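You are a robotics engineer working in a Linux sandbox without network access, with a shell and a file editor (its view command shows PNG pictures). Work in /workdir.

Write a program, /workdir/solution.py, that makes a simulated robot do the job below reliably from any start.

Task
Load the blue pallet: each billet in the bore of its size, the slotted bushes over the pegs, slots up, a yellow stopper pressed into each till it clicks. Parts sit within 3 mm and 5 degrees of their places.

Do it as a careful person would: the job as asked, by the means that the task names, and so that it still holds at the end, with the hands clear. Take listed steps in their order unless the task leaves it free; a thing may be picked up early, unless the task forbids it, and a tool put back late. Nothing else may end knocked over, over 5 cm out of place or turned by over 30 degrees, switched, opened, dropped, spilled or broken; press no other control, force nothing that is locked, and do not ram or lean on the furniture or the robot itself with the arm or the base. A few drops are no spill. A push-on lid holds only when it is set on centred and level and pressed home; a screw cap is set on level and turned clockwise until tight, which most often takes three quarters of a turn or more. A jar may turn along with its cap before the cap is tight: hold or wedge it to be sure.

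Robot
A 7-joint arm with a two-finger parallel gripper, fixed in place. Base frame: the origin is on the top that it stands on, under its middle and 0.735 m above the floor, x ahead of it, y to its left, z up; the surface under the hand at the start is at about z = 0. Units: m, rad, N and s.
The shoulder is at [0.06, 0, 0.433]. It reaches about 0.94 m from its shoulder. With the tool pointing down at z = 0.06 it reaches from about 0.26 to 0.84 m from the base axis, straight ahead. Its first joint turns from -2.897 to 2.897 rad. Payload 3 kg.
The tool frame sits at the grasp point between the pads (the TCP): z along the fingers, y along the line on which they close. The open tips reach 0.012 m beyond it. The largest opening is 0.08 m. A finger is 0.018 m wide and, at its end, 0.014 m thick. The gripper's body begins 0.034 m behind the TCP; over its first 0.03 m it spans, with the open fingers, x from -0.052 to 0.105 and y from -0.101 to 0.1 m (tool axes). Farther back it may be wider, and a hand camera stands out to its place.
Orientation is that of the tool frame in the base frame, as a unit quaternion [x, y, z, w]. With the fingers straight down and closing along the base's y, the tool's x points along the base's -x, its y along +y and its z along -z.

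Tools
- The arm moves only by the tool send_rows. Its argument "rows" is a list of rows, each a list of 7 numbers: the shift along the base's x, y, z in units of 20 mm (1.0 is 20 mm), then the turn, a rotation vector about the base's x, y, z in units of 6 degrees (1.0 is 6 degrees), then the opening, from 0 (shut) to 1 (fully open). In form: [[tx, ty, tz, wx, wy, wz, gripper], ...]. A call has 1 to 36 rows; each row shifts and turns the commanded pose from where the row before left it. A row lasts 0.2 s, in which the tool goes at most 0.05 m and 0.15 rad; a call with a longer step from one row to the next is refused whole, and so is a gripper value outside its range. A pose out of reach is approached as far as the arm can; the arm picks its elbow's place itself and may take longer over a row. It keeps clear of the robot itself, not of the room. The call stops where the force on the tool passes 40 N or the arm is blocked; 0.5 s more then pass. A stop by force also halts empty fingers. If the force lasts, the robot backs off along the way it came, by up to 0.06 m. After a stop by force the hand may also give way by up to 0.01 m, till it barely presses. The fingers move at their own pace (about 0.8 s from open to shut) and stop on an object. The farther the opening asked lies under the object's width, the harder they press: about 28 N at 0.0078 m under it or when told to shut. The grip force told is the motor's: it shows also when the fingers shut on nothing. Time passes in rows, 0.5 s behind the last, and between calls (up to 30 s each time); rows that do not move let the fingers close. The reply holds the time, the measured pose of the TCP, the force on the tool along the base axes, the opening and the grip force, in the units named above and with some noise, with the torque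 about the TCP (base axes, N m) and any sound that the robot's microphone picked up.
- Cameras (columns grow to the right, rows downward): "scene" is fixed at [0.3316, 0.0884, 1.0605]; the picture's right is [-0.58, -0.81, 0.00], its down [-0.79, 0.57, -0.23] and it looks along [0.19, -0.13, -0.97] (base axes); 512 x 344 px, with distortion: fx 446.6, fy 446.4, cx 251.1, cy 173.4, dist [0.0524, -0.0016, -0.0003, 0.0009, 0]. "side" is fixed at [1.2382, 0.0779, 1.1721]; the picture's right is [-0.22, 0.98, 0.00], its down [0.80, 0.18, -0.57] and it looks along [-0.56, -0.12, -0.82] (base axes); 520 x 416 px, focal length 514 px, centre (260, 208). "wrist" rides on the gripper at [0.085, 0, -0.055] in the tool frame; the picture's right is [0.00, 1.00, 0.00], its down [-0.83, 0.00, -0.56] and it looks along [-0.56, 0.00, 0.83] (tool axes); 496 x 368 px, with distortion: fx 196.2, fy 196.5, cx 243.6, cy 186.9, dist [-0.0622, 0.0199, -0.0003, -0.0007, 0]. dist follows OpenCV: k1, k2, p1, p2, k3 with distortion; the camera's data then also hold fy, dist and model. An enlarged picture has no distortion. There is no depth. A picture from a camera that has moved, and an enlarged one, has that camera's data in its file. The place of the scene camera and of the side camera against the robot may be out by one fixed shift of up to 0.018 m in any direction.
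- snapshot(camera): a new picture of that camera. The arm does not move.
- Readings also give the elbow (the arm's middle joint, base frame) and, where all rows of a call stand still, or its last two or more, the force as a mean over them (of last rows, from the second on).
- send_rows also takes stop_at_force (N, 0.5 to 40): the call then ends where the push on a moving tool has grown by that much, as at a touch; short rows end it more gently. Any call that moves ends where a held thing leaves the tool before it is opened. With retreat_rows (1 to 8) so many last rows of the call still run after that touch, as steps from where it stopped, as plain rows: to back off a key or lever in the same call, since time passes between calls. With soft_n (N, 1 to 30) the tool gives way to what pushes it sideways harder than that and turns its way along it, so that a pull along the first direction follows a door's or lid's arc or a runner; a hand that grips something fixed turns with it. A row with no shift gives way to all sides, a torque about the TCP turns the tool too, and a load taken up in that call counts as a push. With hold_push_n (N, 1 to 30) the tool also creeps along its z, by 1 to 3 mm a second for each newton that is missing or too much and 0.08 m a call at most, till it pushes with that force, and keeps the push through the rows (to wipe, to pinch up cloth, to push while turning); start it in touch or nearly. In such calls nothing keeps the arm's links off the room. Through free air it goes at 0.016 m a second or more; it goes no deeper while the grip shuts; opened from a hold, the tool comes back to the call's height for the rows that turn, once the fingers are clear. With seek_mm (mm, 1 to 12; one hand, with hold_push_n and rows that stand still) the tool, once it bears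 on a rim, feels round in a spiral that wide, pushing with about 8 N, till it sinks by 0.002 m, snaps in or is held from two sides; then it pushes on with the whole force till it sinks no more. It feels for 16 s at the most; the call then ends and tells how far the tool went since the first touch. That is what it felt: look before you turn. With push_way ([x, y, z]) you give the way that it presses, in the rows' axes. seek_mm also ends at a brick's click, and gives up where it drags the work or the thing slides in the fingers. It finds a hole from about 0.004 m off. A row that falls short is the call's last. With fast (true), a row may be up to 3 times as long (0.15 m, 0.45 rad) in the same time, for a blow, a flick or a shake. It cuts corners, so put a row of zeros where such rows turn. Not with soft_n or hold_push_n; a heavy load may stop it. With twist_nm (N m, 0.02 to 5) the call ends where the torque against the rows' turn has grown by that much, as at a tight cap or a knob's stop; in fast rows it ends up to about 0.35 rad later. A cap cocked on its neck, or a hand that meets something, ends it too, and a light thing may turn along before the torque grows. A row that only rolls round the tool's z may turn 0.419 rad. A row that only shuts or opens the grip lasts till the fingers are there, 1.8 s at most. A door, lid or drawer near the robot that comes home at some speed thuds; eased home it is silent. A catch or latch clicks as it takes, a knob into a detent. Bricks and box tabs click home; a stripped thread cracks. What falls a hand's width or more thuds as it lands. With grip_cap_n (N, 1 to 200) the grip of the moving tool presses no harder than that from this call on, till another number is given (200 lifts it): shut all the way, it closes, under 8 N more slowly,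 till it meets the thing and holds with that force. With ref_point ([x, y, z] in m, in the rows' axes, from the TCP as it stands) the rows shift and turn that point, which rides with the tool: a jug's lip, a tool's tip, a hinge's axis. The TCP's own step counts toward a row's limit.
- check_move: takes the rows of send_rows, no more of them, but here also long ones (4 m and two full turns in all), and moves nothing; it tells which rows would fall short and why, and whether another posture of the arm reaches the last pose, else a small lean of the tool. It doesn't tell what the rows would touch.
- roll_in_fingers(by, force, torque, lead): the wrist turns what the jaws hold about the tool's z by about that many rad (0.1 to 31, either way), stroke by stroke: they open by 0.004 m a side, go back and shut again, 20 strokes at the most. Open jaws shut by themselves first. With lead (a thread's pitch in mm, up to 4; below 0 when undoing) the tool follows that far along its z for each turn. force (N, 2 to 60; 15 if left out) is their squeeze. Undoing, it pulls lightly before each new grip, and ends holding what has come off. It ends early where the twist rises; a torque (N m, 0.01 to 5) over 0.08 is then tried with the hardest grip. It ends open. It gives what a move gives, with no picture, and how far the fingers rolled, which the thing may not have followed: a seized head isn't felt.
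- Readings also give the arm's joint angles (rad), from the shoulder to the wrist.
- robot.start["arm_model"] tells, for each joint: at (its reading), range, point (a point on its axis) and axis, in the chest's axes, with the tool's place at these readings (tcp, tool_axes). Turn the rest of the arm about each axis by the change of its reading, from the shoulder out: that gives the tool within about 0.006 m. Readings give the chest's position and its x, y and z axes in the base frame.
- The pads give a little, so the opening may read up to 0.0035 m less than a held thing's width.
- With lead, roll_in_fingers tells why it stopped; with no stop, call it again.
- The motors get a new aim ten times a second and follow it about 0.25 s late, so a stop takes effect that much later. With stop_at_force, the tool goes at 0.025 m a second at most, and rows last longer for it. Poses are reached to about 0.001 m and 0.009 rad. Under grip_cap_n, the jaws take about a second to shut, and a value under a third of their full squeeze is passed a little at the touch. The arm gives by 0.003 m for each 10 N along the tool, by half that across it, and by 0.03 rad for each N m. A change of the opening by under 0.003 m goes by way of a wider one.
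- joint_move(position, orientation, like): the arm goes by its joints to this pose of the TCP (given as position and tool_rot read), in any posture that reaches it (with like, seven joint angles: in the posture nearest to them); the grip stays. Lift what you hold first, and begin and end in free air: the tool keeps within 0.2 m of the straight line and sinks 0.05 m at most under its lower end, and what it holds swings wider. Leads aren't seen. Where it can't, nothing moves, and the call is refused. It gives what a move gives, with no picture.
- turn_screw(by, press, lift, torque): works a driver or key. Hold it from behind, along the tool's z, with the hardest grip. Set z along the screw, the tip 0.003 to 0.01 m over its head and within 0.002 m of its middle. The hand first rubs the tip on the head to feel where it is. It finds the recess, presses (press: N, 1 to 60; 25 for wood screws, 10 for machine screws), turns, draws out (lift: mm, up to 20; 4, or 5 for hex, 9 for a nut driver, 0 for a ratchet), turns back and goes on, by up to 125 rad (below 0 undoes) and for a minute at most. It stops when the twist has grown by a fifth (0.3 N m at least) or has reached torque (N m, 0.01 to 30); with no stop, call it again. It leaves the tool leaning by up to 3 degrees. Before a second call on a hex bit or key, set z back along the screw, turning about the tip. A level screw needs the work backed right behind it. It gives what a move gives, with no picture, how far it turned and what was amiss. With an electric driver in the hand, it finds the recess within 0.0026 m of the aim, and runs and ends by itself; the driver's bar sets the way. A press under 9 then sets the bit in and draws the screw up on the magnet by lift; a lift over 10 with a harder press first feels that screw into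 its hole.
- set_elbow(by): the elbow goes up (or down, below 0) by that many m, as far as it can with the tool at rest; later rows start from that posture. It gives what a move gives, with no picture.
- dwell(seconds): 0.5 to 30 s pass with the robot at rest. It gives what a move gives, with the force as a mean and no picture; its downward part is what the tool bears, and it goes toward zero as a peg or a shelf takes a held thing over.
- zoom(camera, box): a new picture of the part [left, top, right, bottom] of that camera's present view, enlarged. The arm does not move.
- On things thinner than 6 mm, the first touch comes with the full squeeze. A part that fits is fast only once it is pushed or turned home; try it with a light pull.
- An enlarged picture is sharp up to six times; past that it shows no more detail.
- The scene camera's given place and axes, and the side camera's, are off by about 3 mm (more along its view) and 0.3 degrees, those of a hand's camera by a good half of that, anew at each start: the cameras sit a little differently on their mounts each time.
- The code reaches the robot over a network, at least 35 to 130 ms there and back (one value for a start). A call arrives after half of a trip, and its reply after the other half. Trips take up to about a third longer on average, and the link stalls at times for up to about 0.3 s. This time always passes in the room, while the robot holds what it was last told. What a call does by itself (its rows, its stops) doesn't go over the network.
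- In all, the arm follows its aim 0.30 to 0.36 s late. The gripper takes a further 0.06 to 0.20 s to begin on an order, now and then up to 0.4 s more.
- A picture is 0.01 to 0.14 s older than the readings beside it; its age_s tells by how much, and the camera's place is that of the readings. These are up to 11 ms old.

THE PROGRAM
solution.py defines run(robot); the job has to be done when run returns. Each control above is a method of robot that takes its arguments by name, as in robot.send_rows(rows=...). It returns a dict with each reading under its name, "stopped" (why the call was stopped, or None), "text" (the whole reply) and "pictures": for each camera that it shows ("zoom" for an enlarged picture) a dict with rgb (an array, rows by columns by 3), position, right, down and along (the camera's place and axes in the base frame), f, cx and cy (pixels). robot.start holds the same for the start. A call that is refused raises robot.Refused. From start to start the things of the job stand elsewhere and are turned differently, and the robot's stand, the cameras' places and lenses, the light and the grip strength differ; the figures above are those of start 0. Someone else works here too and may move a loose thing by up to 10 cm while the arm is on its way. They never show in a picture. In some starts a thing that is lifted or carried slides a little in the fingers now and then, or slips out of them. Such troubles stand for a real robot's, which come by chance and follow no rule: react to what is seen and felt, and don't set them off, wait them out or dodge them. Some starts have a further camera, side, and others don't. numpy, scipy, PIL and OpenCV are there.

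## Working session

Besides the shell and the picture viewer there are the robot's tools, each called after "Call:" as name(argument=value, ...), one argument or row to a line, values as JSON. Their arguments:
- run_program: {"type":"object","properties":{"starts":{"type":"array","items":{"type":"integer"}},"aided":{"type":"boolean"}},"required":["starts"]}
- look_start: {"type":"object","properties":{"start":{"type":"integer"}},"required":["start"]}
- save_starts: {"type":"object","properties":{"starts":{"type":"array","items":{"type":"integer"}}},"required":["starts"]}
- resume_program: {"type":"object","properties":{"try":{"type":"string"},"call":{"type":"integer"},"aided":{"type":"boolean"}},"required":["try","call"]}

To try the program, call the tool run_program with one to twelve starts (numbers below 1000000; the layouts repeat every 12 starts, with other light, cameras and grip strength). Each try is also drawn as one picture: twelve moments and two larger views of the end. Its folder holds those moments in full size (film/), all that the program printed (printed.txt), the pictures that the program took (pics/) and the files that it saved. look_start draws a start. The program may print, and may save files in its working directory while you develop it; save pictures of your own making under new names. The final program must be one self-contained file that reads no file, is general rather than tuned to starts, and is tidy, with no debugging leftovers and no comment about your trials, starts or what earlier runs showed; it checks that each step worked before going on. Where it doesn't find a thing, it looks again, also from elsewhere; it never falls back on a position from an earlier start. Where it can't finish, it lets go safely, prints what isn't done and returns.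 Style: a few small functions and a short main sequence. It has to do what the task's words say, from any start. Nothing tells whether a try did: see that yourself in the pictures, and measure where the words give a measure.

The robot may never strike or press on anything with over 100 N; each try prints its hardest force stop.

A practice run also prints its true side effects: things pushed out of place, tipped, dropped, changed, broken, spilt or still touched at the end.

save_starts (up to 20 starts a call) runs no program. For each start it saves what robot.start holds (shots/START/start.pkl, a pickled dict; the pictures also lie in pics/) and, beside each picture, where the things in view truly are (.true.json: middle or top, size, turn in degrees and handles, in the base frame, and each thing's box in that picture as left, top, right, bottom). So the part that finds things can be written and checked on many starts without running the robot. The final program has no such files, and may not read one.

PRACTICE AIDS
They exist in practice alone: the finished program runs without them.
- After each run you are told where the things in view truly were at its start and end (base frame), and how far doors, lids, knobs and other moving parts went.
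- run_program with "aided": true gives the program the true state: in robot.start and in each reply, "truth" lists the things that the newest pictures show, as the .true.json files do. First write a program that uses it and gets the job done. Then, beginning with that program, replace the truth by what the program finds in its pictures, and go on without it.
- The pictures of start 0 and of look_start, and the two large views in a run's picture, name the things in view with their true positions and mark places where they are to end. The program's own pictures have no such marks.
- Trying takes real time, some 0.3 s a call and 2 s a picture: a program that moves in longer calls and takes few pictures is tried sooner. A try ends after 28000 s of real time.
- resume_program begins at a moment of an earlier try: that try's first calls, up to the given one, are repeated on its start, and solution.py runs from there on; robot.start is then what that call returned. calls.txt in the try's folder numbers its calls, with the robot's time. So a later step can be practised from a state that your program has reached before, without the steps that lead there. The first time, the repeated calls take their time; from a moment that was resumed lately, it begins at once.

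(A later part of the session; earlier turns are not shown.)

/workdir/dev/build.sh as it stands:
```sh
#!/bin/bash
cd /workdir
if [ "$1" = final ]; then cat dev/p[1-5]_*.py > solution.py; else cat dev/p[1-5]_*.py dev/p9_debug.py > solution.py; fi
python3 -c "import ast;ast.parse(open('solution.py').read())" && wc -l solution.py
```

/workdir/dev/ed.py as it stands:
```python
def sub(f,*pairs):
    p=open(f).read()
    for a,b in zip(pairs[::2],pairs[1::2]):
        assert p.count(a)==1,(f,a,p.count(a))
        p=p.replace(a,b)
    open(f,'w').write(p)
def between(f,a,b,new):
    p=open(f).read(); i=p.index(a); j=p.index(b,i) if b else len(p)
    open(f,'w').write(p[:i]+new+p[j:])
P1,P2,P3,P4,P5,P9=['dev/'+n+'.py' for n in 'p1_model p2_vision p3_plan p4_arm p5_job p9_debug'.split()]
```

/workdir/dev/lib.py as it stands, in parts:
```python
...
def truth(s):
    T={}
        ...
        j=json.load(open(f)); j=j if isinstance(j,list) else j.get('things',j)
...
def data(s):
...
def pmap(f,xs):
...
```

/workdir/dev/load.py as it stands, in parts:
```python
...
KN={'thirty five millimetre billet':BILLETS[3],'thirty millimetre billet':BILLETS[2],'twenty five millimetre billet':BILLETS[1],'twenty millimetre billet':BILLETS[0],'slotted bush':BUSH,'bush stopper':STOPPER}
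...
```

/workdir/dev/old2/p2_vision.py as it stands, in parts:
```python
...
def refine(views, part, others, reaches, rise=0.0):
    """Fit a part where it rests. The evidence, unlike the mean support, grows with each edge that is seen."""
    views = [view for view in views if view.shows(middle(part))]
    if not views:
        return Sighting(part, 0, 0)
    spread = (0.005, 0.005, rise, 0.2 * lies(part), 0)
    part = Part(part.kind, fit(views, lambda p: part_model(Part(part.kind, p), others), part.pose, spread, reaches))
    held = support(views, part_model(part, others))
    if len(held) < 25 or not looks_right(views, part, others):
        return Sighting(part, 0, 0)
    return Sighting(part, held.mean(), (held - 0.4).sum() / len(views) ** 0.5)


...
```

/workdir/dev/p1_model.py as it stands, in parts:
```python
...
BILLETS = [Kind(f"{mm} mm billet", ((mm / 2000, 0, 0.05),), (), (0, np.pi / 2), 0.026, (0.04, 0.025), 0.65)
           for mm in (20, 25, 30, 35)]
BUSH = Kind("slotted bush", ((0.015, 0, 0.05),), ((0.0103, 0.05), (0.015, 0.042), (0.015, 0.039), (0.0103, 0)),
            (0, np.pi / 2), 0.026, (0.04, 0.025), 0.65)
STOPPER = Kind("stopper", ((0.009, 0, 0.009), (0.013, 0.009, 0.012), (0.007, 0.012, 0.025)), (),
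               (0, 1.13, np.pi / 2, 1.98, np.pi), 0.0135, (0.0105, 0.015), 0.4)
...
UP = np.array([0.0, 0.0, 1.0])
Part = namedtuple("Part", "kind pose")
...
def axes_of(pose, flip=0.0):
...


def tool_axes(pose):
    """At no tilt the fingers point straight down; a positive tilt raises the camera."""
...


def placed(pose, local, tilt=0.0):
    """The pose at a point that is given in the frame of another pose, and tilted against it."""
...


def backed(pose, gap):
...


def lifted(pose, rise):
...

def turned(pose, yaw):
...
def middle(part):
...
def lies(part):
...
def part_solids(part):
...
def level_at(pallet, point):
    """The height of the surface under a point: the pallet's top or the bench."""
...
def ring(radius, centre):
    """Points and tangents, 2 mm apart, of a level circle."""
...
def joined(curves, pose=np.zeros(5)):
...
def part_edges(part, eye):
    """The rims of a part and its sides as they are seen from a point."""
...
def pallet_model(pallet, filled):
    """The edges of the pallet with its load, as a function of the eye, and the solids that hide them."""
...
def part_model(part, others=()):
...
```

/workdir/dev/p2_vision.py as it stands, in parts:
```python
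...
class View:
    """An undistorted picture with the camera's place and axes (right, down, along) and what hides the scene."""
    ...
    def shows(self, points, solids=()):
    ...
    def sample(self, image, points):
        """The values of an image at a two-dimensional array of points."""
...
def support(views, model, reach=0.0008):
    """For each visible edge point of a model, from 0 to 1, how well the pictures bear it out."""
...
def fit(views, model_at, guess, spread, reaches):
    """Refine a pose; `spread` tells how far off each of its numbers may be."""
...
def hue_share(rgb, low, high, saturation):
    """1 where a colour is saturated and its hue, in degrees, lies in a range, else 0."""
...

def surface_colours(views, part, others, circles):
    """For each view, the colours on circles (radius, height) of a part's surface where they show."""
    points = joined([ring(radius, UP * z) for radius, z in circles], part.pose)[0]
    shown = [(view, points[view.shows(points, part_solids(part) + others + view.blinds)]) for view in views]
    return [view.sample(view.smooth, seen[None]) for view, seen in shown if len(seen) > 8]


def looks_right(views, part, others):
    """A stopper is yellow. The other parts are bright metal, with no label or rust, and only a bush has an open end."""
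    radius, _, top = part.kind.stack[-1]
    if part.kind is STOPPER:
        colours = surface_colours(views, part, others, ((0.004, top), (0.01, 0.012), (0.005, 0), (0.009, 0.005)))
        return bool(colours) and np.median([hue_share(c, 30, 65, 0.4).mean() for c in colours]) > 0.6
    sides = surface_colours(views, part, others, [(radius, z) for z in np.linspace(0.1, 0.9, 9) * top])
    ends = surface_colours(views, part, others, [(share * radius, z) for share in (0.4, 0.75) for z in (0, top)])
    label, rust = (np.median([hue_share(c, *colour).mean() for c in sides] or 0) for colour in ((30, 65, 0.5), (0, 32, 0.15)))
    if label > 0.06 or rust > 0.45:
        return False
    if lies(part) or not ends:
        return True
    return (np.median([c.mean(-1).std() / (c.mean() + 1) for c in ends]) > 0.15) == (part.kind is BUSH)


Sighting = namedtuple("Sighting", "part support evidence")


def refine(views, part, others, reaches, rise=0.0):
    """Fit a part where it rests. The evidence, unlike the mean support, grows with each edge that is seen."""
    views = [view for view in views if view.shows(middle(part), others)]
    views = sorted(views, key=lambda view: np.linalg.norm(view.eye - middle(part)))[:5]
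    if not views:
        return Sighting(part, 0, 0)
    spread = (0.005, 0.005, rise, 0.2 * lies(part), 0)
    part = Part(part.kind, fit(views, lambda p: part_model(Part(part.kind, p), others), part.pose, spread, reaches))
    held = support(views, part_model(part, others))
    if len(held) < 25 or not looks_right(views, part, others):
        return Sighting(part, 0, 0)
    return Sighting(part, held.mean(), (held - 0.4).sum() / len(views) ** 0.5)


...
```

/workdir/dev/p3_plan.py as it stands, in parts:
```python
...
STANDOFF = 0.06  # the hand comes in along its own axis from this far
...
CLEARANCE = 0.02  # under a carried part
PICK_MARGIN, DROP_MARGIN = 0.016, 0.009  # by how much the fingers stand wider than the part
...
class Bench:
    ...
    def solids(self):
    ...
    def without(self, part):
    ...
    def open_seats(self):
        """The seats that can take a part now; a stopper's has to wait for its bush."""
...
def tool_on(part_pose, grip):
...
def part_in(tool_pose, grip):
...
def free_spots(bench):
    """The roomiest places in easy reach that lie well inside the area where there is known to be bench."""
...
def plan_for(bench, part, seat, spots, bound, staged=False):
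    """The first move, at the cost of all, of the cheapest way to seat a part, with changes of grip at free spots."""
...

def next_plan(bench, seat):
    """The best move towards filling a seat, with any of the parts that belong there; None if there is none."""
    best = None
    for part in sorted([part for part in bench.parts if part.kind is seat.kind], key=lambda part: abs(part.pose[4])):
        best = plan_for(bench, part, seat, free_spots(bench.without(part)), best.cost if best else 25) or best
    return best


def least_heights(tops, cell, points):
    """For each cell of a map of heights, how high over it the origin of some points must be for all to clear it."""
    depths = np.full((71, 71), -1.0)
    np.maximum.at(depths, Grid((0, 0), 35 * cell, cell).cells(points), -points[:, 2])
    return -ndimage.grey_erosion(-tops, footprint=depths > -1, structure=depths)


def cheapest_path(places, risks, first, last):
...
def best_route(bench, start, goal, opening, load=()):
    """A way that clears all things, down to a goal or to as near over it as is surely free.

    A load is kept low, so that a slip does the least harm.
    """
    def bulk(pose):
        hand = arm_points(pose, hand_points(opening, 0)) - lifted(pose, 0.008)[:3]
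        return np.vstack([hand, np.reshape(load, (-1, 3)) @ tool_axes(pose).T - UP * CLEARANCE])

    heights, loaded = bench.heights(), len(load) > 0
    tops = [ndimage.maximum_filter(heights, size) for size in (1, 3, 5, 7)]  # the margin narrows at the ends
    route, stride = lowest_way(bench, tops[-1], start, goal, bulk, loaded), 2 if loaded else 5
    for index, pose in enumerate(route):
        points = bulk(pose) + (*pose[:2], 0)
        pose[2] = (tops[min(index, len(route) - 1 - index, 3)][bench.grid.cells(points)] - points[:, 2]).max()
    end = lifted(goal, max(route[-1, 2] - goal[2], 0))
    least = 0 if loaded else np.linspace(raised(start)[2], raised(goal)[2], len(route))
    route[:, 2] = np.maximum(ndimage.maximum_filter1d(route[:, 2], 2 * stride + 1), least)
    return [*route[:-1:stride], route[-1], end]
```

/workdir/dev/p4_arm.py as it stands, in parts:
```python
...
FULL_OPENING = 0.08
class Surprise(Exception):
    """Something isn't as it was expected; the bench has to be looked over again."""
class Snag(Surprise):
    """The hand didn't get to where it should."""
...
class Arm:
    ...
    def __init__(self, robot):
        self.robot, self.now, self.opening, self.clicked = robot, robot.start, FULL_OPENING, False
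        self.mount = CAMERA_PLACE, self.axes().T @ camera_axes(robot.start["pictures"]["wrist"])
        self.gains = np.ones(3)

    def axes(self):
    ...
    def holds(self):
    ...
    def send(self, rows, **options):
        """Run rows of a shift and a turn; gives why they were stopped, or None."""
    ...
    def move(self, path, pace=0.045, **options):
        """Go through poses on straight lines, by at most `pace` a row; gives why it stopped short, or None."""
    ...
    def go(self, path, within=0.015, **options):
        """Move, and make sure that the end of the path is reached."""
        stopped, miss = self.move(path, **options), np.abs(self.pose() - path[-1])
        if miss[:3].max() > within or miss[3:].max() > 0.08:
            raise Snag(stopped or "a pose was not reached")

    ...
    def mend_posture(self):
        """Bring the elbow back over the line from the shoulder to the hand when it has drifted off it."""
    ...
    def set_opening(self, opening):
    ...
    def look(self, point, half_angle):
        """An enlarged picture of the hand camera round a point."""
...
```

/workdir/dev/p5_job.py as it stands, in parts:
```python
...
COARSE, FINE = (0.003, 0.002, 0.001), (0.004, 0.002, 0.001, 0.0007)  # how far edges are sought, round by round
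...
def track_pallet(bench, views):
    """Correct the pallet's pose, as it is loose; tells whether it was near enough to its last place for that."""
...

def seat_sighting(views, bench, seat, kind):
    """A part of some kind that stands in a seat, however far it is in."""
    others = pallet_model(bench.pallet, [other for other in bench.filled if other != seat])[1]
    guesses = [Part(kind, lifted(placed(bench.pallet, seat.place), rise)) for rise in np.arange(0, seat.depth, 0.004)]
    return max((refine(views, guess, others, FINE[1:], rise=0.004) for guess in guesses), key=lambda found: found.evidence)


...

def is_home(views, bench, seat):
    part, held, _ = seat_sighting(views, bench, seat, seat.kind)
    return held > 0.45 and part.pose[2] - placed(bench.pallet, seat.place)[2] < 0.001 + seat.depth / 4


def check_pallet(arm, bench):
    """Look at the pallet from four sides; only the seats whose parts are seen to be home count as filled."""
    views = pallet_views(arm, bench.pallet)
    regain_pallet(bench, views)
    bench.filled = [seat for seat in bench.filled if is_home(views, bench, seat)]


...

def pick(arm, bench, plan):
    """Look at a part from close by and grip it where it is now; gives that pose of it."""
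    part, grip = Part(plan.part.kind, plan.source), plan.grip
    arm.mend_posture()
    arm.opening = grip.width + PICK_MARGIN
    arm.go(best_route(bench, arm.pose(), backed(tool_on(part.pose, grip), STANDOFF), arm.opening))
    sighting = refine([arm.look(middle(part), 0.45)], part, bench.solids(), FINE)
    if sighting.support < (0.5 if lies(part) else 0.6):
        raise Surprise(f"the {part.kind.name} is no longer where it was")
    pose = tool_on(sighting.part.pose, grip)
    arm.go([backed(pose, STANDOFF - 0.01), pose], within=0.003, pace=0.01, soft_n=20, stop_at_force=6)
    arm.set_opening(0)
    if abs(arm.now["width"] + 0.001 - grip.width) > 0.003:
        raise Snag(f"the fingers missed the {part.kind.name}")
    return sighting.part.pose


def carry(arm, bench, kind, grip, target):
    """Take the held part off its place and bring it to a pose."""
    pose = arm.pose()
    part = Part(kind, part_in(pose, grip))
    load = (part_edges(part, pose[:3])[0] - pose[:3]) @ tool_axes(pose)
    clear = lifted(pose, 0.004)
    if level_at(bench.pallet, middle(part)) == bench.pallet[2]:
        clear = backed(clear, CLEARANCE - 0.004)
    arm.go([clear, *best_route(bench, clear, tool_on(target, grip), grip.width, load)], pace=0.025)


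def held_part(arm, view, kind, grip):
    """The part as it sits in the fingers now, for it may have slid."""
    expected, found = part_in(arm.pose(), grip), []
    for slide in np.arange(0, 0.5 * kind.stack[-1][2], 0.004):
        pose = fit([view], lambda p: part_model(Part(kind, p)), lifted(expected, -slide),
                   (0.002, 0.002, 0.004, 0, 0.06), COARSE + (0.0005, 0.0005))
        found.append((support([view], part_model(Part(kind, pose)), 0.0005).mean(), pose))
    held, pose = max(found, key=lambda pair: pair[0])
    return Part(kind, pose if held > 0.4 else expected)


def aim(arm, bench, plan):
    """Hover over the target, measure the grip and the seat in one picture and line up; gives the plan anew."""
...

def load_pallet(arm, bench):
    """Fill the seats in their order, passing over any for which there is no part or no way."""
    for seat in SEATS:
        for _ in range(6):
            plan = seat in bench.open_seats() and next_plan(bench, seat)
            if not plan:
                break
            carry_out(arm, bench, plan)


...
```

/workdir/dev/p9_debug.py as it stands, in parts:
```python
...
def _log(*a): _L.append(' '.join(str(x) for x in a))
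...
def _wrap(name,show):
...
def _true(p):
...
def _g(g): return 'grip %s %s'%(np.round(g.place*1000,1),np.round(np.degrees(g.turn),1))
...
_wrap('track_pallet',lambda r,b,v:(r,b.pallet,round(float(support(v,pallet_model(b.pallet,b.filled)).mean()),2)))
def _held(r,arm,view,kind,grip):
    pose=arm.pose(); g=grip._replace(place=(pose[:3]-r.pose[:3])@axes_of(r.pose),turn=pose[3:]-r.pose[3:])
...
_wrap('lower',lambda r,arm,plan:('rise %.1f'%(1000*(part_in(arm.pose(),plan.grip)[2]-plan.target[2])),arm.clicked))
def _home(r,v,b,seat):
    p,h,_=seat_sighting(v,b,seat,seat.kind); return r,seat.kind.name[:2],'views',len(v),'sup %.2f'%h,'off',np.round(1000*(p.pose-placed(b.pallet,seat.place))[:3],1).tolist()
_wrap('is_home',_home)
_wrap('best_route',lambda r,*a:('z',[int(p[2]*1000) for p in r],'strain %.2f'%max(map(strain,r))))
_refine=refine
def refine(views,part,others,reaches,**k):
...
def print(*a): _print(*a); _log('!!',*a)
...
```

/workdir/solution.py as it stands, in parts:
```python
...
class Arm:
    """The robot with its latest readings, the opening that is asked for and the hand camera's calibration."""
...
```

View /workdir/dev/a.png

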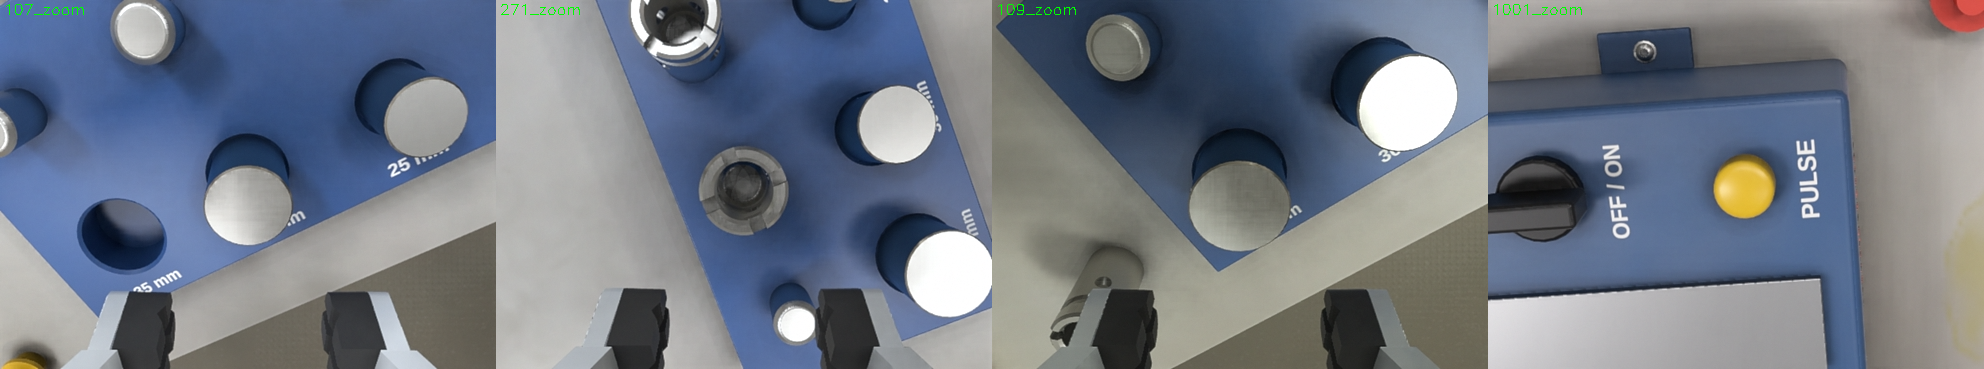

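```bash
cd /workdir && python3 - <<'EOF'
exec(open('dev/ed.py').read())
sub(P2,'if view.shows(middle(part), others)]','if view.shows(middle(part))]')
EOF
cat > dev/t17.py <<'EOF'
exec(open('dev/lib.py').read())
def hole(views,part,others=[]):
    h=support(views,(lambda eye:joined([ring(0.0103,UP*0.05)],part.pose),part_solids(part)+others))
    return h.mean() if len(h) else -1
def one(s):
    V=data(s)['views']; o={'b':[],'s':[]}
    for t in truth(s):
        k=KN.get(t['name'])
        if k in (BUSH,BILLETS[2],BILLETS[3]):
            p=Part(k,np.r_[t['centre'][:2],0,0,0]); p=refine(V,p,[],COARSE).part
            vs=sorted([v for v in V if v.shows(middle(p))],key=lambda v:np.linalg.norm(v.eye-middle(p)))[:5]
            o['s' if k is BUSH else 'b'].append(hole(vs,p))
    return '%d billets max %.2f bushes min %.2f'%(s,max(o['b']),min(o['s']))
print('\n'.join(pmap(one,range(12))))
def picview(f):
    j=json.load(open(f[:-4]+'.json')); im=cv2.imread(f)[...,::-1].astype(float)
    return View(im,j['f'],np.array([j['cx'],j['cy']])-.5,np.array(j['position']),np.c_[j['right'],j['down'],j['along']],[])
for f,k,xy in (('24/pics/107',BILLETS[2],(.571,.005,.008)),('24/pics/271',BUSH,(.571,-.058,.028)),('32/pics/109',BILLETS[3],(.373,.45,.008))):
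    v=picview('runs/019_start'+f+'_zoom.png'); pose=fit([v],lambda p:part_model(Part(k,p)),np.r_[xy,0,0],(.005,.005,.001,0,0),FINE)
    print(f,pose,support([v],part_model(Part(k,pose))).mean(),hole([v],Part(k,pose)))
EOF
OMP_NUM_THREADS=1 timeout 550 python3 dev/t17.py
```

```text
0 billets max 0.37 bushes min 0.79
1 billets max 0.28 bushes min 0.79
2 billets max 0.68 bushes min 0.83
3 billets max 0.51 bushes min 0.81
4 billets max 0.46 bushes min 0.76
5 billets max 0.45 bushes min 0.60
6 billets max 0.29 bushes min 0.77
7 billets max 0.34 bushes min 0.79
8 billets max 0.56 bushes min 0.69
9 billets max 0.38 bushes min 0.80
10 billets max 0.31 bushes min 0.70
11 billets max 0.46 bushes min 0.80
24/pics/107 [0.5711 0.0054 0.0072 0.     0.    ] 0.734180913055836 0.19020685975385884
24/pics/271 [ 0.573  -0.0569  0.0275 -0.      0.    ] 0.900666962468737 0.8496225871614457
32/pics/109 [ 0.3725  0.4505  0.0072  0.     -0.    ] 0.7580848022848794 0.17098873937325665
```

```bash
cd /workdir && python3 - <<'EOF'
p=open('dev/t17.py').read()
a=p.index('def hole'); b=p.index('def one')
p=p[:a]+'''def hole(views,part,others=[]):
    r=part.kind.stack[0][0]
    i,o=(surface_colours(views,part,others,[(s*r,0.05)]) for s in (0.5,0.8))
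    return np.median([1-np.median(a)/np.median(b) for a,b in zip(i,o)])
'''+p[b:]
open('dev/t17.py','w').write(p)
EOF
OMP_NUM_THREADS=1 timeout 550 python3 dev/t17.py
```

```text
0 billets max -0.00 bushes min 0.63
1 billets max 0.00 bushes min 0.74
2 billets max -0.01 bushes min 0.63
3 billets max -0.01 bushes min 0.56
4 billets max -0.00 bushes min 0.60
5 billets max -0.01 bushes min 0.35
6 billets max -0.00 bushes min 0.63
7 billets max 0.00 bushes min 0.67
8 billets max -0.01 bushes min 0.63
9 billets max -0.00 bushes min 0.65
10 billets max 0.00 bushes min 0.43
11 billets max 0.00 bushes min 0.66
24/pics/107 [0.5711 0.0054 0.0072 0.     0.    ] 0.734180913055836 -0.031587243
24/pics/271 [ 0.573  -0.0569  0.0275 -0.      0.    ] 0.900666962468737 0.5337968
32/pics/109 [ 0.3725  0.4505  0.0072  0.     -0.    ] 0.7580848022848794 0.041733027
```

```bash
cd /workdir && python3 - <<'EOF'
exec(open('dev/ed.py').read())
between(P2,'def surface_colours','Sighting = ','''def surface_colours(views, part, others, circles):
    """For each view, the colours on circles (radius, height) of a part's surface where they show."""
    points = joined([ring(radius, UP * z) for radius, z in circles], part.pose)[0]
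    shown = [(view, points[view.shows(points, part_solids(part) + others + view.blinds)]) for view in views]
    return [view.sample(view.smooth, seen[None]) for view, seen in shown if len(seen) > 8]


def looks_right(views, part, others):
    """A stopper is yellow. The other parts are bright metal, with no label or rust, and only a bush is hollow."""
    def share(circles, *colour):
        return np.median([hue_share(c, *colour).mean() for c in surface_colours(views, part, others, circles)] or 0)

    radius, _, top = part.kind.stack[-1]
    if part.kind is STOPPER:
        return share(((0.004, top), (0.01, 0.012), (0.005, 0), (0.009, 0.005)), 30, 65, 0.4) > 0.6
    sides = [(radius, z) for z in np.linspace(0.1, 0.9, 9) * top]
    if share(sides, 30, 65, 0.5) > 0.06 or share(sides, 0, 32, 0.15) > 0.45:
        return False
    inner, outer = (surface_colours(views, part, others, [(s * radius, top)]) for s in (0.5, 0.8))
    if lies(part) or not inner or len(inner) != len(outer):
        return True
    contrast = np.median([abs(1 - np.median(a) / (np.median(b) + 1)) for a, b in zip(inner, outer)])
    return (contrast > 0.15) == (part.kind is BUSH)


''')
between(P3,'def next_plan','def least_heights','''def next_plan(bench, seat):
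    """The best move towards filling a seat; None if there is none. A part that is at a seat of its own stays there."""
    def at(part, seat):
        return np.linalg.norm((middle(part) - placed(bench.pallet, seat.place)[:3])[:2]) < 0.028

    alike = [other for other in bench.open_seats() if other.kind is seat.kind]
    parts = [part for part in bench.parts if at(part, seat)]
    parts = parts or [part for part in bench.parts if not any(at(part, other) for other in alike)]
    best = None
    for part in sorted([part for part in parts if part.kind is seat.kind], key=lambda part: abs(part.pose[4])):
        best = plan_for(bench, part, seat, free_spots(bench.without(part)), best.cost if best else 25) or best
    return best


''')
sub(P3,'''    heights, loaded = bench.heights(), len(load) > 0
''','''    heights, loaded = bench.heights(), len(load) > 0
    heights = heights + np.clip(heights - bench.pallet[2], 0, 0.005)
''')
sub(P4,'''        self.gains = np.ones(3)
''','''        self.gains, self.grip = np.ones(3), None
''','''            raise Snag(stopped or "a pose was not reached")''','''            raise Snag("the hand didn't get to where it should")''','stopped, miss = self.move(path, **options), np.abs(self.pose() - path[-1])','self.move(path, **options)\n        miss = np.abs(self.pose() - path[-1])')
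between(P5,'def is_home','def check_pallet','''def is_home(views, bench, seat):
    def model_at(pose):
        return part_model(Part(seat.kind, pose), others)

    home, others = placed(bench.pallet, seat.place), solids_beside(bench, seat)
    pose = fit(views, model_at, home, (0.002, 0.002, 0.004, 0, 0), COARSE)
    held = support(views, model_at(pose))
    return len(held) > 25 and held.mean() > 0.5 and pose[2] - home[2] < 0.001 + seat.depth / 4


''')
sub(P5,'''def seat_sighting(views, bench, seat, kind):
    """A part of some kind that stands in a seat, however far it is in."""
    others = pallet_model(bench.pallet, [other for other in bench.filled if other != seat])[1]
''','''def solids_beside(bench, seat):
    return pallet_model(bench.pallet, [other for other in bench.filled if other != seat])[1]


def seat_sighting(views, bench, seat, kind):
    """A part of some kind that stands in a seat, however far it is in."""
    others = solids_beside(bench, seat)
''')
between(P5,'def pick(','def load_pallet','''def pick(arm, bench, plan):
    """Look at a part from close by and grip it where it is now; gives that pose of it."""
    part, arm.grip = Part(plan.part.kind, plan.source), plan.grip
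    arm.mend_posture()
    arm.opening = arm.grip.width + PICK_MARGIN
    arm.go(best_route(bench, arm.pose(), backed(tool_on(part.pose, arm.grip), STANDOFF), arm.opening))
    sighting = refine([arm.look(middle(part), 0.45)], part, bench.solids(), FINE)
    if sighting.support < (0.5 if lies(part) else 0.6):
        raise Surprise(f"the {part.kind.name} is no longer where it was")
    pose = tool_on(sighting.part.pose, arm.grip)
    arm.go([backed(pose, STANDOFF - 0.01), pose], within=0.003, pace=0.01, soft_n=20, stop_at_force=6)
    arm.set_opening(0)
    if abs(arm.now["width"] + 0.001 - arm.grip.width) > 0.003:
        raise Snag(f"the fingers missed the {part.kind.name}")
    return sighting.part.pose


def carry(arm, bench, kind, target):
    """Take the held part off its place and bring it to a pose."""
    pose = arm.pose()
    part = Part(kind, part_in(pose, arm.grip))
    load = (part_edges(part, pose[:3])[0] - pose[:3]) @ tool_axes(pose)
    clear = lifted(pose, 0.004)
    if level_at(bench.pallet, middle(part)) == bench.pallet[2]:
        clear = backed(clear, CLEARANCE - 0.004)
    arm.go([clear, *best_route(bench, clear, tool_on(target, arm.grip), arm.grip.width, load)], pace=0.025)


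def held_part(arm, view, kind):
    """The part as it sits in the fingers now, for it may have slid down or swung; None if it can't be made out."""
    expected, pivot = part_in(arm.pose(), arm.grip), backed(arm.pose(), -0.008)
    best, best_support = None, 0.5
    for swing, slide in product((0, -0.2, 0.2, -0.4, 0.4, -0.6, 0.6, -0.8, 0.8), np.linspace(0, 0.5, 7)):
        foot = (lifted(expected, -slide * kind.stack[-1][2]) - pivot)[:3] @ axes_of(pivot)
        guess = np.r_[placed(pivot + (0, 0, 0, 0, swing), foot)[:3], expected[3], expected[4] + swing]
        pose = fit([view], lambda p: part_model(Part(kind, p)), guess, (0.002, 0.002, 0.004, 0, 0.06), FINE[1:] + (0.0005,) * 2)
        held = support([view], part_model(Part(kind, pose)), 0.0005).mean() - 0.1 * abs(swing)
        if held > best_support:
            best, best_support = Part(kind, pose), held
    return best


def hover(arm, bench, kind, pose):
    """Bring the held part to a pose and measure the grip there, again if it has changed; gives the picture."""
    for _ in range(3):
        carry(arm, bench, kind, pose)
        view = arm.look(pose[:3], 0.6)
        part, tool = held_part(arm, view, kind), arm.pose()
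        if part is None:
            break
        change = part.pose - part_in(tool, arm.grip)
        arm.grip = arm.grip._replace(place=(tool - part.pose)[:3] @ axes_of(part.pose), turn=(tool - part.pose)[3:])
        view.blinds += part_solids(part)
        if np.linalg.norm(change[:3]) < 0.008 and abs(change[4]) < 0.1:
            break
    return view


def lower(arm, target, seat):
    """Lower the held part until it bears. Press a stopper till it clicks, and feel for the hole if a part sticks."""
    def stuck():
        return part_in(arm.pose(), arm.grip)[2] - target[2] > 0.007

    snaps, arm.clicked = bool(seat) and seat.kind is STOPPER, False
    arm.move([tool_on(lifted(target, -0.008), arm.grip)], pace=0.003, soft_n=5, stop_at_force=15 if snaps else 7)
    if seat and (not arm.clicked if snaps else stuck()):
        arm.send(np.zeros((5, 6)), hold_push_n=25 if snaps else 10, seek_mm=4, push_way=[0, 0, -1])
    if stuck() and not arm.clicked:
        raise Snag("the part doesn't go down")


def let_go(arm):
    arm.set_opening(min(max(arm.now["width"] + DROP_MARGIN, arm.opening), FULL_OPENING))
    arm.move([backed(arm.pose(), STANDOFF)], pace=0.015)


def deliver(arm, bench, kind, target, seat=None):
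    """Bring the held part to a target, unless it already stands in it, and let go of it there."""
    depth = seat.depth if seat else 0
    if not seat or np.linalg.norm((part_in(arm.pose(), arm.grip) - target)[:2]) > 0.003:
        view = hover(arm, bench, kind, lifted(target, depth + CLEARANCE))
        if seat:
            if not track_pallet(bench, [view]):
                raise Surprise("the pallet is no longer where it was")
            target = turned(placed(bench.pallet, seat.place), target[3])
        arm.go([tool_on(lifted(target, depth + 0.004), arm.grip)], within=0.005, pace=0.005, soft_n=20, stop_at_force=6)
    lower(arm, target, seat)
    let_go(arm)


def confirm_seated(arm, bench, seat):
    view = arm.look(placed(bench.pallet, seat.place)[:3] + UP * 0.03, 0.6)
    bench.filled.append(seat)
    track_pallet(bench, [view])
    if not is_home([view], bench, seat):
        bench.filled.remove(seat)
        raise Surprise(f"the {seat.kind.name} isn't home")


def carry_out(arm, bench, plan):
    """Pick and place a part. If it can't be placed it is put back, and a pose that gave trouble is noted."""
    bench.parts, source, kind = bench.without(plan.part).parts, None, plan.part.kind
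    try:
        source = pick(arm, bench, plan)
        deliver(arm, bench, kind, plan.target, plan.seat)
        if plan.seat:
            confirm_seated(arm, bench, plan.seat)
        else:
            bench.parts.append(Part(kind, plan.target))
    except Surprise as surprise:
        bench.lost = plan.source if source is None else arm.pose()
        if isinstance(surprise, Snag):
            bench.snags.append(tool_on(plan.source if source is None else plan.target, plan.grip))
        if source is not None and arm.holds():
            bench.lost = source
            deliver(arm, bench, kind, source)
        raise


''')
between(P9,'def _held','def _home','''def _held(r,arm,view,kind):
    if r is None: return 'NONE'
    grip=arm.grip; pose=arm.pose(); g=grip._replace(place=(pose[:3]-r.pose[:3])@axes_of(r.pose),turn=pose[3:]-r.pose[3:])
    return _g(g),'was',_g(grip),round(float(support([view],part_model(r),0.0005).mean()),2),_true(r)
_wrap('held_part',_held)
_wrap('lower',lambda r,arm,target,seat:('rise %.1f'%(1000*(part_in(arm.pose(),arm.grip)[2]-target[2])),arm.clicked))
''')
between(P9,'def _home',"_wrap('is_home'",'''def _home(r,v,b,seat):
    home,others=placed(b.pallet,seat.place),solids_beside(b,seat); m=lambda p:part_model(Part(seat.kind,p),others)
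    pose=fit(v,m,home,(0.002,0.002,0.004,0,0),COARSE)
    return bool(r),seat.kind.name[:2],'views',len(v),'sup %.2f'%support(v,m(pose)).mean(),'off',np.round(1000*(pose-home)[:3],1).tolist()
''')
EOF
dev/build.sh; grep -h held_part runs/019_*/log.txt | sed 's/np.float64//g' | awk -F"', " '{print $4}' | cut -c1-4 | sort -n | uniq -c | tr '\n' ' '; grep -h held_part runs/019_*/log.txt | grep -v "^$" | awk -F'est-true' '{print $2}' | tr -d "[]')" | awk '{d=sqrt($1*$1+$2*$2); if (d>1.2) print}' | head
```

```text
1333 solution.py
      1 0.48       1 0.57       1 0.64       1 0.66       2 0.67       1 0.69       2 0.7,       2 0.71       5 0.72       4 0.73       3 0.74       8 0.75       5 0.76       6 0.77       6 0.78       2 0.79       8 0.8,       4 0.81       4 0.82       3 0.83       3 0.84       4 0.85       3 0.86       5 0.87       5 0.88       1 0.9,       1 0.91  -21.6  -0.2  -8.5 (0.1s
  1.4 -0.2  1.  (0.0s
  1.3  0.5 -0.7 (0.1s
  0.5 -1.1  0.7 (0.0s
  0.1 -1.2  0.1 (0.0s
  1.4  0.5 -1.4 (0.0s
  1.6 -0.3 -1.  (0.1s
  1.2  0.2 -1.3 (0.0s
  1.2  0.9 -1.1 (0.0s
  0.7  1.1 -0.8 (0.1s
```

```bash
cd /workdir && cat > dev/p8_inject.py <<'EOF'


# ---- development only: let parts fall in mid-carry
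import random as _rnd
_I={'n':0,'on':False}
_carry=carry
def carry(arm,bench,kind,target):
    if 'rng' not in _I: _I['rng']=_rnd.Random(int(arm.robot.start['pictures']['scene']['rgb'].sum()))
    _I['on']=_I['n']<INJECT_MAX and _I['rng'].random()<INJECT_P[kind.name[:2] if kind.name[0]=='s' else 'b']
    _I['z']=arm.pose()[2]
    try: _carry(arm,bench,kind,target)
    finally: _I['on']=False
_send=Arm.send
def _isend(self,rows,**o):
    if not _I['on'] or len(rows)<8: return _send(self,rows,**o)
    _I['on']=False; _I['n']+=1
    z=np.cumsum([r[2] for r in rows])*0.02
    i=_I['rng'].choices(range(len(rows)-3),weights=np.maximum(z[1:-2],0.001)**2)[0]
    w=(self.now['width']+0.012)/0.08
    R=[[*map(float,r),w if i<=k<i+2 else 0.0] for k,r in enumerate(rows[:i+3])]+[[0.0]*7]*2
    self.now=self.robot.send_rows(rows=R)
    _log('!! INJECT lift %.0f'%(1000*z[i+1]),self.now['position'],self.now['width'])
    if not self.holds(): raise Surprise('the part has slipped out of the fingers')
    return _send(self,rows[i+3:],**o) if len(rows)>i+3 else None
Arm.send=_isend
INJECT_MAX,INJECT_P=6,{'b':0.35,'sl':0.45,'st':0.45}
EOF
cat > dev/build.sh <<'EOF'
#!/bin/bash
cd /workdir
if [ "$1" = final ]; then cat dev/p[1-5]_*.py > solution.py; elif [ "$1" = inject ]; then cat dev/p[1-5]_*.py dev/p8_inject.py dev/p9_debug.py > solution.py; else cat dev/p[1-5]_*.py dev/p9_debug.py > solution.py; fi
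python3 -c "import ast;ast.parse(open('solution.py').read())" && wc -l solution.py
EOF
dev/build.sh inject; python3 -m pyflakes solution.py 2>/dev/null | head
```

```text
1359 solution.py
```

Call:
run_program(
  starts=[29,31,33,35],
  aided=true,
)

```text
start 29: the program ran to its end; ended at 1284 s after 817 calls; force stops 1, the hardest at 57 N; side effects: none; picture: runs/020_start29/film.png
truly, at the start (base frame, m): thirty five millimetre billet middle [0.759, -0.123, 0.025], turned -150.0 degrees; thirty millimetre billet middle [0.648, -0.131, 0.025], turned 3.0 degrees; twenty five millimetre billet middle [0.754, 0.02, 0.025], turned -45.0 degrees; twenty millimetre billet middle [0.712, -0.029, 0.025], turned 36.0 degrees; slotted bush middle [0.454, -0.214, 0.025], turned -85.0 degrees; slotted bush middle [0.194, 0.055, 0.025], turned 169.0 degrees; slotted bush middle [0.267, 0.039, 0.025], turned -96.0 degrees; slotted bush middle [0.331, -0.165, 0.025], turned 136.0 degrees; bush stopper middle [0.409, -0.151, 0.013], turned -112.0 degrees; bush stopper middle [0.767, -0.027, 0.013], turned 0.0 degrees; bush stopper middle [0.252, -0.269, 0.013], turned -77.0 degrees; bush stopper middle [0.301, -0.097, 0.013], turned 72.0 degrees; parts pallet middle [0.49, -0.025, 0.026], turned -180.0 degrees
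truly, at the end (base frame, m): thirty five millimetre billet middle [0.687, 0.009, 0.018], turned -90.0 degrees; thirty millimetre billet middle [0.521, 0.005, 0.033], turned 2.0 degrees; twenty five millimetre billet middle [0.459, 0.005, 0.033], turned -46.0 degrees; twenty millimetre billet middle [0.397, 0.005, 0.033], turned 39.0 degrees; slotted bush middle [0.397, -0.057, 0.053], turned -81.0 degrees; slotted bush middle [0.583, -0.057, 0.053], turned -171.0 degrees; slotted bush middle [0.521, -0.058, 0.053], turned -98.0 degrees; slotted bush middle [0.459, -0.058, 0.053], turned 129.0 degrees; bush stopper middle [0.481, -0.293, 0.012], turned -50.0 degrees; bush stopper middle [0.459, -0.058, 0.082], turned -2.0 degrees; bush stopper middle [0.397, -0.057, 0.082], turned -78.0 degrees; bush stopper middle [0.52, -0.289, 0.013], turned 51.0 degrees; parts pallet middle [0.49, -0.025, 0.026], turned -180.0 degrees; bore plug middle [0.385, -0.265, 0.018], turned 90.0 degrees; bore plug middle [0.35, -0.245, 0.018], turned 90.0 degrees; pulse button middle [0.442, -0.355, 0.075], slid to -0.0 (shut 0.0, open 0.004)
truly, parts that move: pulse button slides from 0 (shut) to 4 (open) mm: -0 at the start, -0 to -0 on the way, -0 at the end; comparator head slides from 0 (shut) to 42 (open) mm: 0.3 at the start, 0.3 to 42 on the way, 42 at the end; demagnetiser power switch turns from 0 (shut) to 60 (open) degrees: 0 at the start, 0 to 0 on the way, 0 at the end; vice jaw slides from 0 (shut) to 36 (open) mm: 0 at the start, 0 to 0 on the way, 0 at the end; vice crank turns from 0 (shut) to 3240 (open) degrees: 0 at the start, 0 to 0 on the way, 0 at the end; comparator power button slides from 0 (shut) to 4 (open) mm: -0 at the start, -0 to -0 on the way, -0 at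 the end
Looking again: the part has slipped out of the fingers
Looking again: the part has slipped out of the fingers
Looking again: the slotted bush is no longer where it was
Looking again: the part has slipped out of the fingers
Looking again: the 35 mm billet is no longer where it was
Looking again: the hand didn't get to where it should
Looking again: the 35 mm billet is no longer where it was
Looking again: the part has slipped out of the fingers
Looking again: the 35 mm billet is no longer where it was
Looking again: the part has slipped out of the fingers
Not loaded: 35 mm billet, stopper, stopper

start 31: the program ran to its end; ended at 1441 s after 955 calls; force stops 0; side effects: none; picture: runs/020_start31/film.png
truly, at the start (base frame, m): thirty five millimetre billet middle [0.718, -0.027, 0.025], turned 55.0 degrees; thirty millimetre billet middle [0.387, -0.095, 0.025], turned 64.0 degrees; twenty five millimetre billet middle [0.712, -0.089, 0.025], turned 70.0 degrees; twenty millimetre billet middle [0.769, -0.09, 0.025], turned -152.0 degrees; slotted bush middle [0.501, 0.118, 0.025], turned -90.0 degrees; slotted bush middle [0.325, -0.089, 0.025], turned 50.0 degrees; slotted bush middle [0.598, -0.099, 0.025], turned 173.0 degrees; slotted bush middle [0.254, -0.079, 0.025], turned 122.0 degrees; bush stopper middle [0.683, 0.035, 0.013], turned -108.0 degrees; bush stopper middle [0.567, -0.168, 0.013], turned 14.0 degrees; bush stopper middle [0.522, -0.097, 0.013], turned -162.0 degrees; bush stopper middle [0.28, 0.079, 0.013], turned -65.0 degrees; pulse button middle [0.442, -0.305, 0.075], slid to -0.0 (shut 0.0, open 0.004); bore plug middle [0.385, -0.215, 0.018], turned 90.0 degrees; demagnetiser power switch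 middle [0.442, -0.38, 0.081], turned to 0.0 degrees (shut 0.0, open 60.0); bore plug middle [0.35, -0.195, 0.018], turned 90.0 degrees
truly, at the end (base frame, m): thirty five millimetre billet middle [0.667, 0.045, 0.018], turned -42.0 degrees; thirty millimetre billet middle [0.521, 0.056, 0.033], turned 12.0 degrees; twenty five millimetre billet middle [0.459, 0.055, 0.033], turned 105.0 degrees; twenty millimetre billet middle [0.397, 0.055, 0.033], turned -151.0 degrees; slotted bush middle [0.521, -0.008, 0.053], turned -61.0 degrees; slotted bush middle [0.459, -0.007, 0.053], turned 53.0 degrees; slotted bush middle [0.397, -0.008, 0.053], turned 168.0 degrees; slotted bush middle [0.583, -0.008, 0.053], turned 123.0 degrees; bush stopper middle [0.397, -0.008, 0.082], turned -177.0 degrees; bush stopper middle [0.459, -0.007, 0.082], turned 16.0 degrees; bush stopper middle [0.521, -0.008, 0.082], turned -166.0 degrees; bush stopper middle [0.583, -0.008, 0.082], turned -57.0 degrees; parts pallet middle [0.49, 0.025, 0.026], turned -180.0 degrees; bore plug middle [0.385, -0.215, 0.018], turned 90.0 degrees; bore plug middle [0.35, -0.195, 0.018], turned 90.0 degrees; pulse button middle [0.442, -0.305, 0.075], slid to -0.0 (shut 0.0, open 0.004)
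truly, parts that move: pulse button slides from 0 (shut) to 4 (open) mm: -0 at the start, -0 to -0 on the way, -0 at the end; demagnetiser power switch turns from 0 (shut) to 60 (open) degrees: 0 at the start, 0 to 0 on the way, 0 at the end; comparator head slides from 0 (shut) to 42 (open) mm: 0.3 at the start, 0.3 to 0.3 on the way, 0.3 at the end; vice jaw slides from 0 (shut) to 36 (open) mm: 0 at the start, 0 to 0 on the way, 0 at the end; vice crank turns from 0 (shut) to 3240 (open) degrees: 0 at the start, 0 to 0 on the way, 0 at the end
Looking again: the part has slipped out of the fingers
Looking again: the part has slipped out of the fingers
Looking again: the slotted bush is no longer where it was
Looking again: the part has slipped out of the fingers
Not loaded: 35 mm billet

start 33: the program ran to its end; ended at 1112 s after 630 calls; force stops 0; side effects: none; picture: runs/020_start33/film.png
truly, at the start (base frame, m): thirty five millimetre billet middle [0.706, -0.114, 0.025], turned 99.0 degrees; thirty millimetre billet middle [0.516, -0.229, 0.025], turned 19.0 degrees; twenty five millimetre billet middle [0.793, 0.028, 0.025], turned -106.0 degrees; twenty millimetre billet middle [0.622, -0.139, 0.025], turned -126.0 degrees; slotted bush middle [0.436, -0.185, 0.025], turned -111.0 degrees; slotted bush middle [0.369, -0.113, 0.025], turned -111.0 degrees; slotted bush middle [0.258, -0.199, 0.025], turned -121.0 degrees; slotted bush middle [0.317, -0.031, 0.025], turned -42.0 degrees; bush stopper middle [0.875, -0.001, 0.013], turned -112.0 degrees; bush stopper middle [0.474, -0.133, 0.013], turned 180.0 degrees; bush stopper middle [0.338, 0.07, 0.013], turned -148.0 degrees; bush stopper middle [0.369, -0.173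, 0.013], turned -80.0 degrees; parts pallet middle [0.54, -0.025, 0.026], turned -180.0 degrees
truly, at the end (base frame, m): thirty five millimetre billet middle [0.633, 0.006, 0.033], turned 79.0 degrees; thirty millimetre billet middle [0.571, 0.005, 0.033], turned 43.0 degrees; twenty five millimetre billet middle [0.509, 0.005, 0.033], turned -108.0 degrees; twenty millimetre billet middle [0.447, 0.005, 0.033], turned -120.0 degrees; slotted bush middle [0.509, -0.058, 0.053], turned -108.0 degrees; slotted bush middle [0.447, -0.058, 0.053], turned -114.0 degrees; slotted bush middle [0.571, -0.058, 0.053], turned -128.0 degrees; slotted bush middle [0.633, -0.058, 0.053], turned -66.0 degrees; bush stopper middle [0.571, -0.058, 0.082], turned -134.0 degrees; bush stopper middle [0.633, -0.058, 0.082], turned 140.0 degrees; bush stopper middle [0.509, -0.058, 0.082], turned -156.0 degrees; bush stopper middle [0.447, -0.058, 0.082], turned -75.0 degrees; parts pallet middle [0.54, -0.025, 0.026], turned -180.0 degrees; bore plug middle [0.435, -0.265, 0.018], turned 90.0 degrees; bore plug middle [0.4, -0.245, 0.018], turned 90.0 degrees; pulse button middle [0.492, -0.355, 0.075], slid to -0.0 (shut 0.0, open 0.004)
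truly, parts that move: pulse button slides from 0 (shut) to 4 (open) mm: -0 at the start, -0 to -0 on the way, -0 at the end; comparator head slides from 0 (shut) to 42 (open) mm: 0.3 at the start, 0.3 to 0.3 on the way, 0.3 at the end; demagnetiser power switch turns from 0 (shut) to 60 (open) degrees: 0 at the start, 0 to 0 on the way, 0 at the end; vice jaw slides from 0 (shut) to 36 (open) mm: 0 at the start, 0 to 0 on the way, 0 at the end; vice crank turns from 0 (shut) to 3240 (open) degrees: 0 at the start, 0 to 0 on the way, 0 at the end
Looking again: the part has slipped out of the fingers
Looking again: the 30 mm billet is no longer where it was
Looking again: the part has slipped out of the fingers
Looking again: the slotted bush is no longer where it was
Looking again: the part has slipped out of the fingers
Looking again: the part has slipped out of the fingers
Looking again: the part has slipped out of the fingers
Looking again: the part has slipped out of the fingers
The pallet is loaded.

start 35: the program ran to its end; ended at 995 s after 732 calls; force stops 0; side effects: none; picture: runs/020_start35/film.png
truly, at the start (base frame, m): thirty five millimetre billet middle [0.798, -0.08, 0.025], turned -173.0 degrees; thirty millimetre billet middle [0.747, 0.028, 0.025], turned 105.0 degrees; twenty five millimetre billet middle [0.595, -0.251, 0.025], turned 119.0 degrees; twenty millimetre billet middle [0.506, 0.071, 0.025], turned 0.0 degrees; slotted bush middle [0.719, -0.057, 0.025], turned 105.0 degrees; slotted bush middle [0.295, -0.209, 0.025], turned 37.0 degrees; slotted bush middle [0.641, 0.076, 0.025], turned -39.0 degrees; slotted bush middle [0.25, -0.029, 0.025], turned 170.0 degrees; bush stopper middle [0.646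, -0.141, 0.013], turned -111.0 degrees; bush stopper middle [0.741, -0.122, 0.013], turned 117.0 degrees; bush stopper middle [0.526, -0.195, 0.013], turned 37.0 degrees; bush stopper middle [0.336, -0.024, 0.013], turned 75.0 degrees; parts pallet middle [0.54, -0.025, 0.026], turned 180.0 degrees; pulse button middle [0.492, -0.355, 0.075], slid to -0.0 (shut 0.0, open 0.004); bore plug middle [0.435, -0.265, 0.018], turned 90.0 degrees; bore plug middle [0.4, -0.245, 0.018], turned 90.0 degrees
truly, at the end (base frame, m): thirty five millimetre billet middle [0.631, 0.004, 0.033], turned -136.0 degrees; thirty millimetre billet middle [0.569, 0.004, 0.033], turned 104.0 degrees; twenty five millimetre billet middle [0.508, 0.004, 0.033], turned 115.0 degrees; twenty millimetre billet middle [0.446, 0.003, 0.033], turned -38.0 degrees; slotted bush middle [0.446, -0.059, 0.053], turned 100.0 degrees; slotted bush middle [0.295, -0.209, 0.025], turned 37.0 degrees; slotted bush middle [0.641, 0.076, 0.025], turned -39.0 degrees; slotted bush middle [0.25, -0.029, 0.025], turned 170.0 degrees; bush stopper middle [0.646, -0.141, 0.013], turned -111.0 degrees; bush stopper middle [0.741, -0.122, 0.013], turned 117.0 degrees; bush stopper middle [0.526, -0.195, 0.013], turned 37.0 degrees; bush stopper middle [0.336, -0.024, 0.013], turned 75.0 degrees; bore plug middle [0.4, -0.245, 0.018], turned 90.0 degrees; bore plug middle [0.435, -0.265, 0.018], turned 90.0 degrees; setting master middle [0.16, -0.26, 0.03], turned 90.0 degrees; pulse button middle [0.492, -0.355, 0.075], slid to -0.0 (shut 0.0, open 0.004)
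truly, parts that move: pulse button slides from 0 (shut) to 4 (open) mm: -0 at the start, -0 to -0 on the way, -0 at the end; comparator head slides from 0 (shut) to 42 (open) mm: 0.3 at the start, 0.3 to 0.3 on the way, 0.3 at the end; demagnetiser power switch turns from 0 (shut) to 60 (open) degrees: 0 at the start, 0 to 0 on the way, 0 at the end; vice jaw slides from 0 (shut) to 36 (open) mm: 0 at the start, 0 to 0 on the way, 0 at the end; vice crank turns from 0 (shut) to 3240 (open) degrees: 0 at the start, 0 to 0 on the way, 0 at the end
Looking again: the part has slipped out of the fingers
Looking again: the slotted bush is no longer where it was
Looking again: the slotted bush is no longer where it was
Looking again: the slotted bush is no longer where it was
Looking again: the slotted bush is no longer where it was
Looking again: the slotted bush is no longer where it was
Looking again: the slotted bush is no longer where it was
Looking again: the slotted bush is no longer where it was
Looking again: the slotted bush is no longer where it was
Looking again: the slotted bush is no longer where it was
Looking again: the slotted bush is no longer where it was
Looking again: the slotted bush is no longer where it was
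Looking again: the slotted bush is no longer where it was
Looking again: the slotted bush is no longer where it was
Looking again: the slotted bush is no longer where it was
Not loaded: slotted bush, slotted bush, slotted bush, stopper, stopper, stopper, stopper
```

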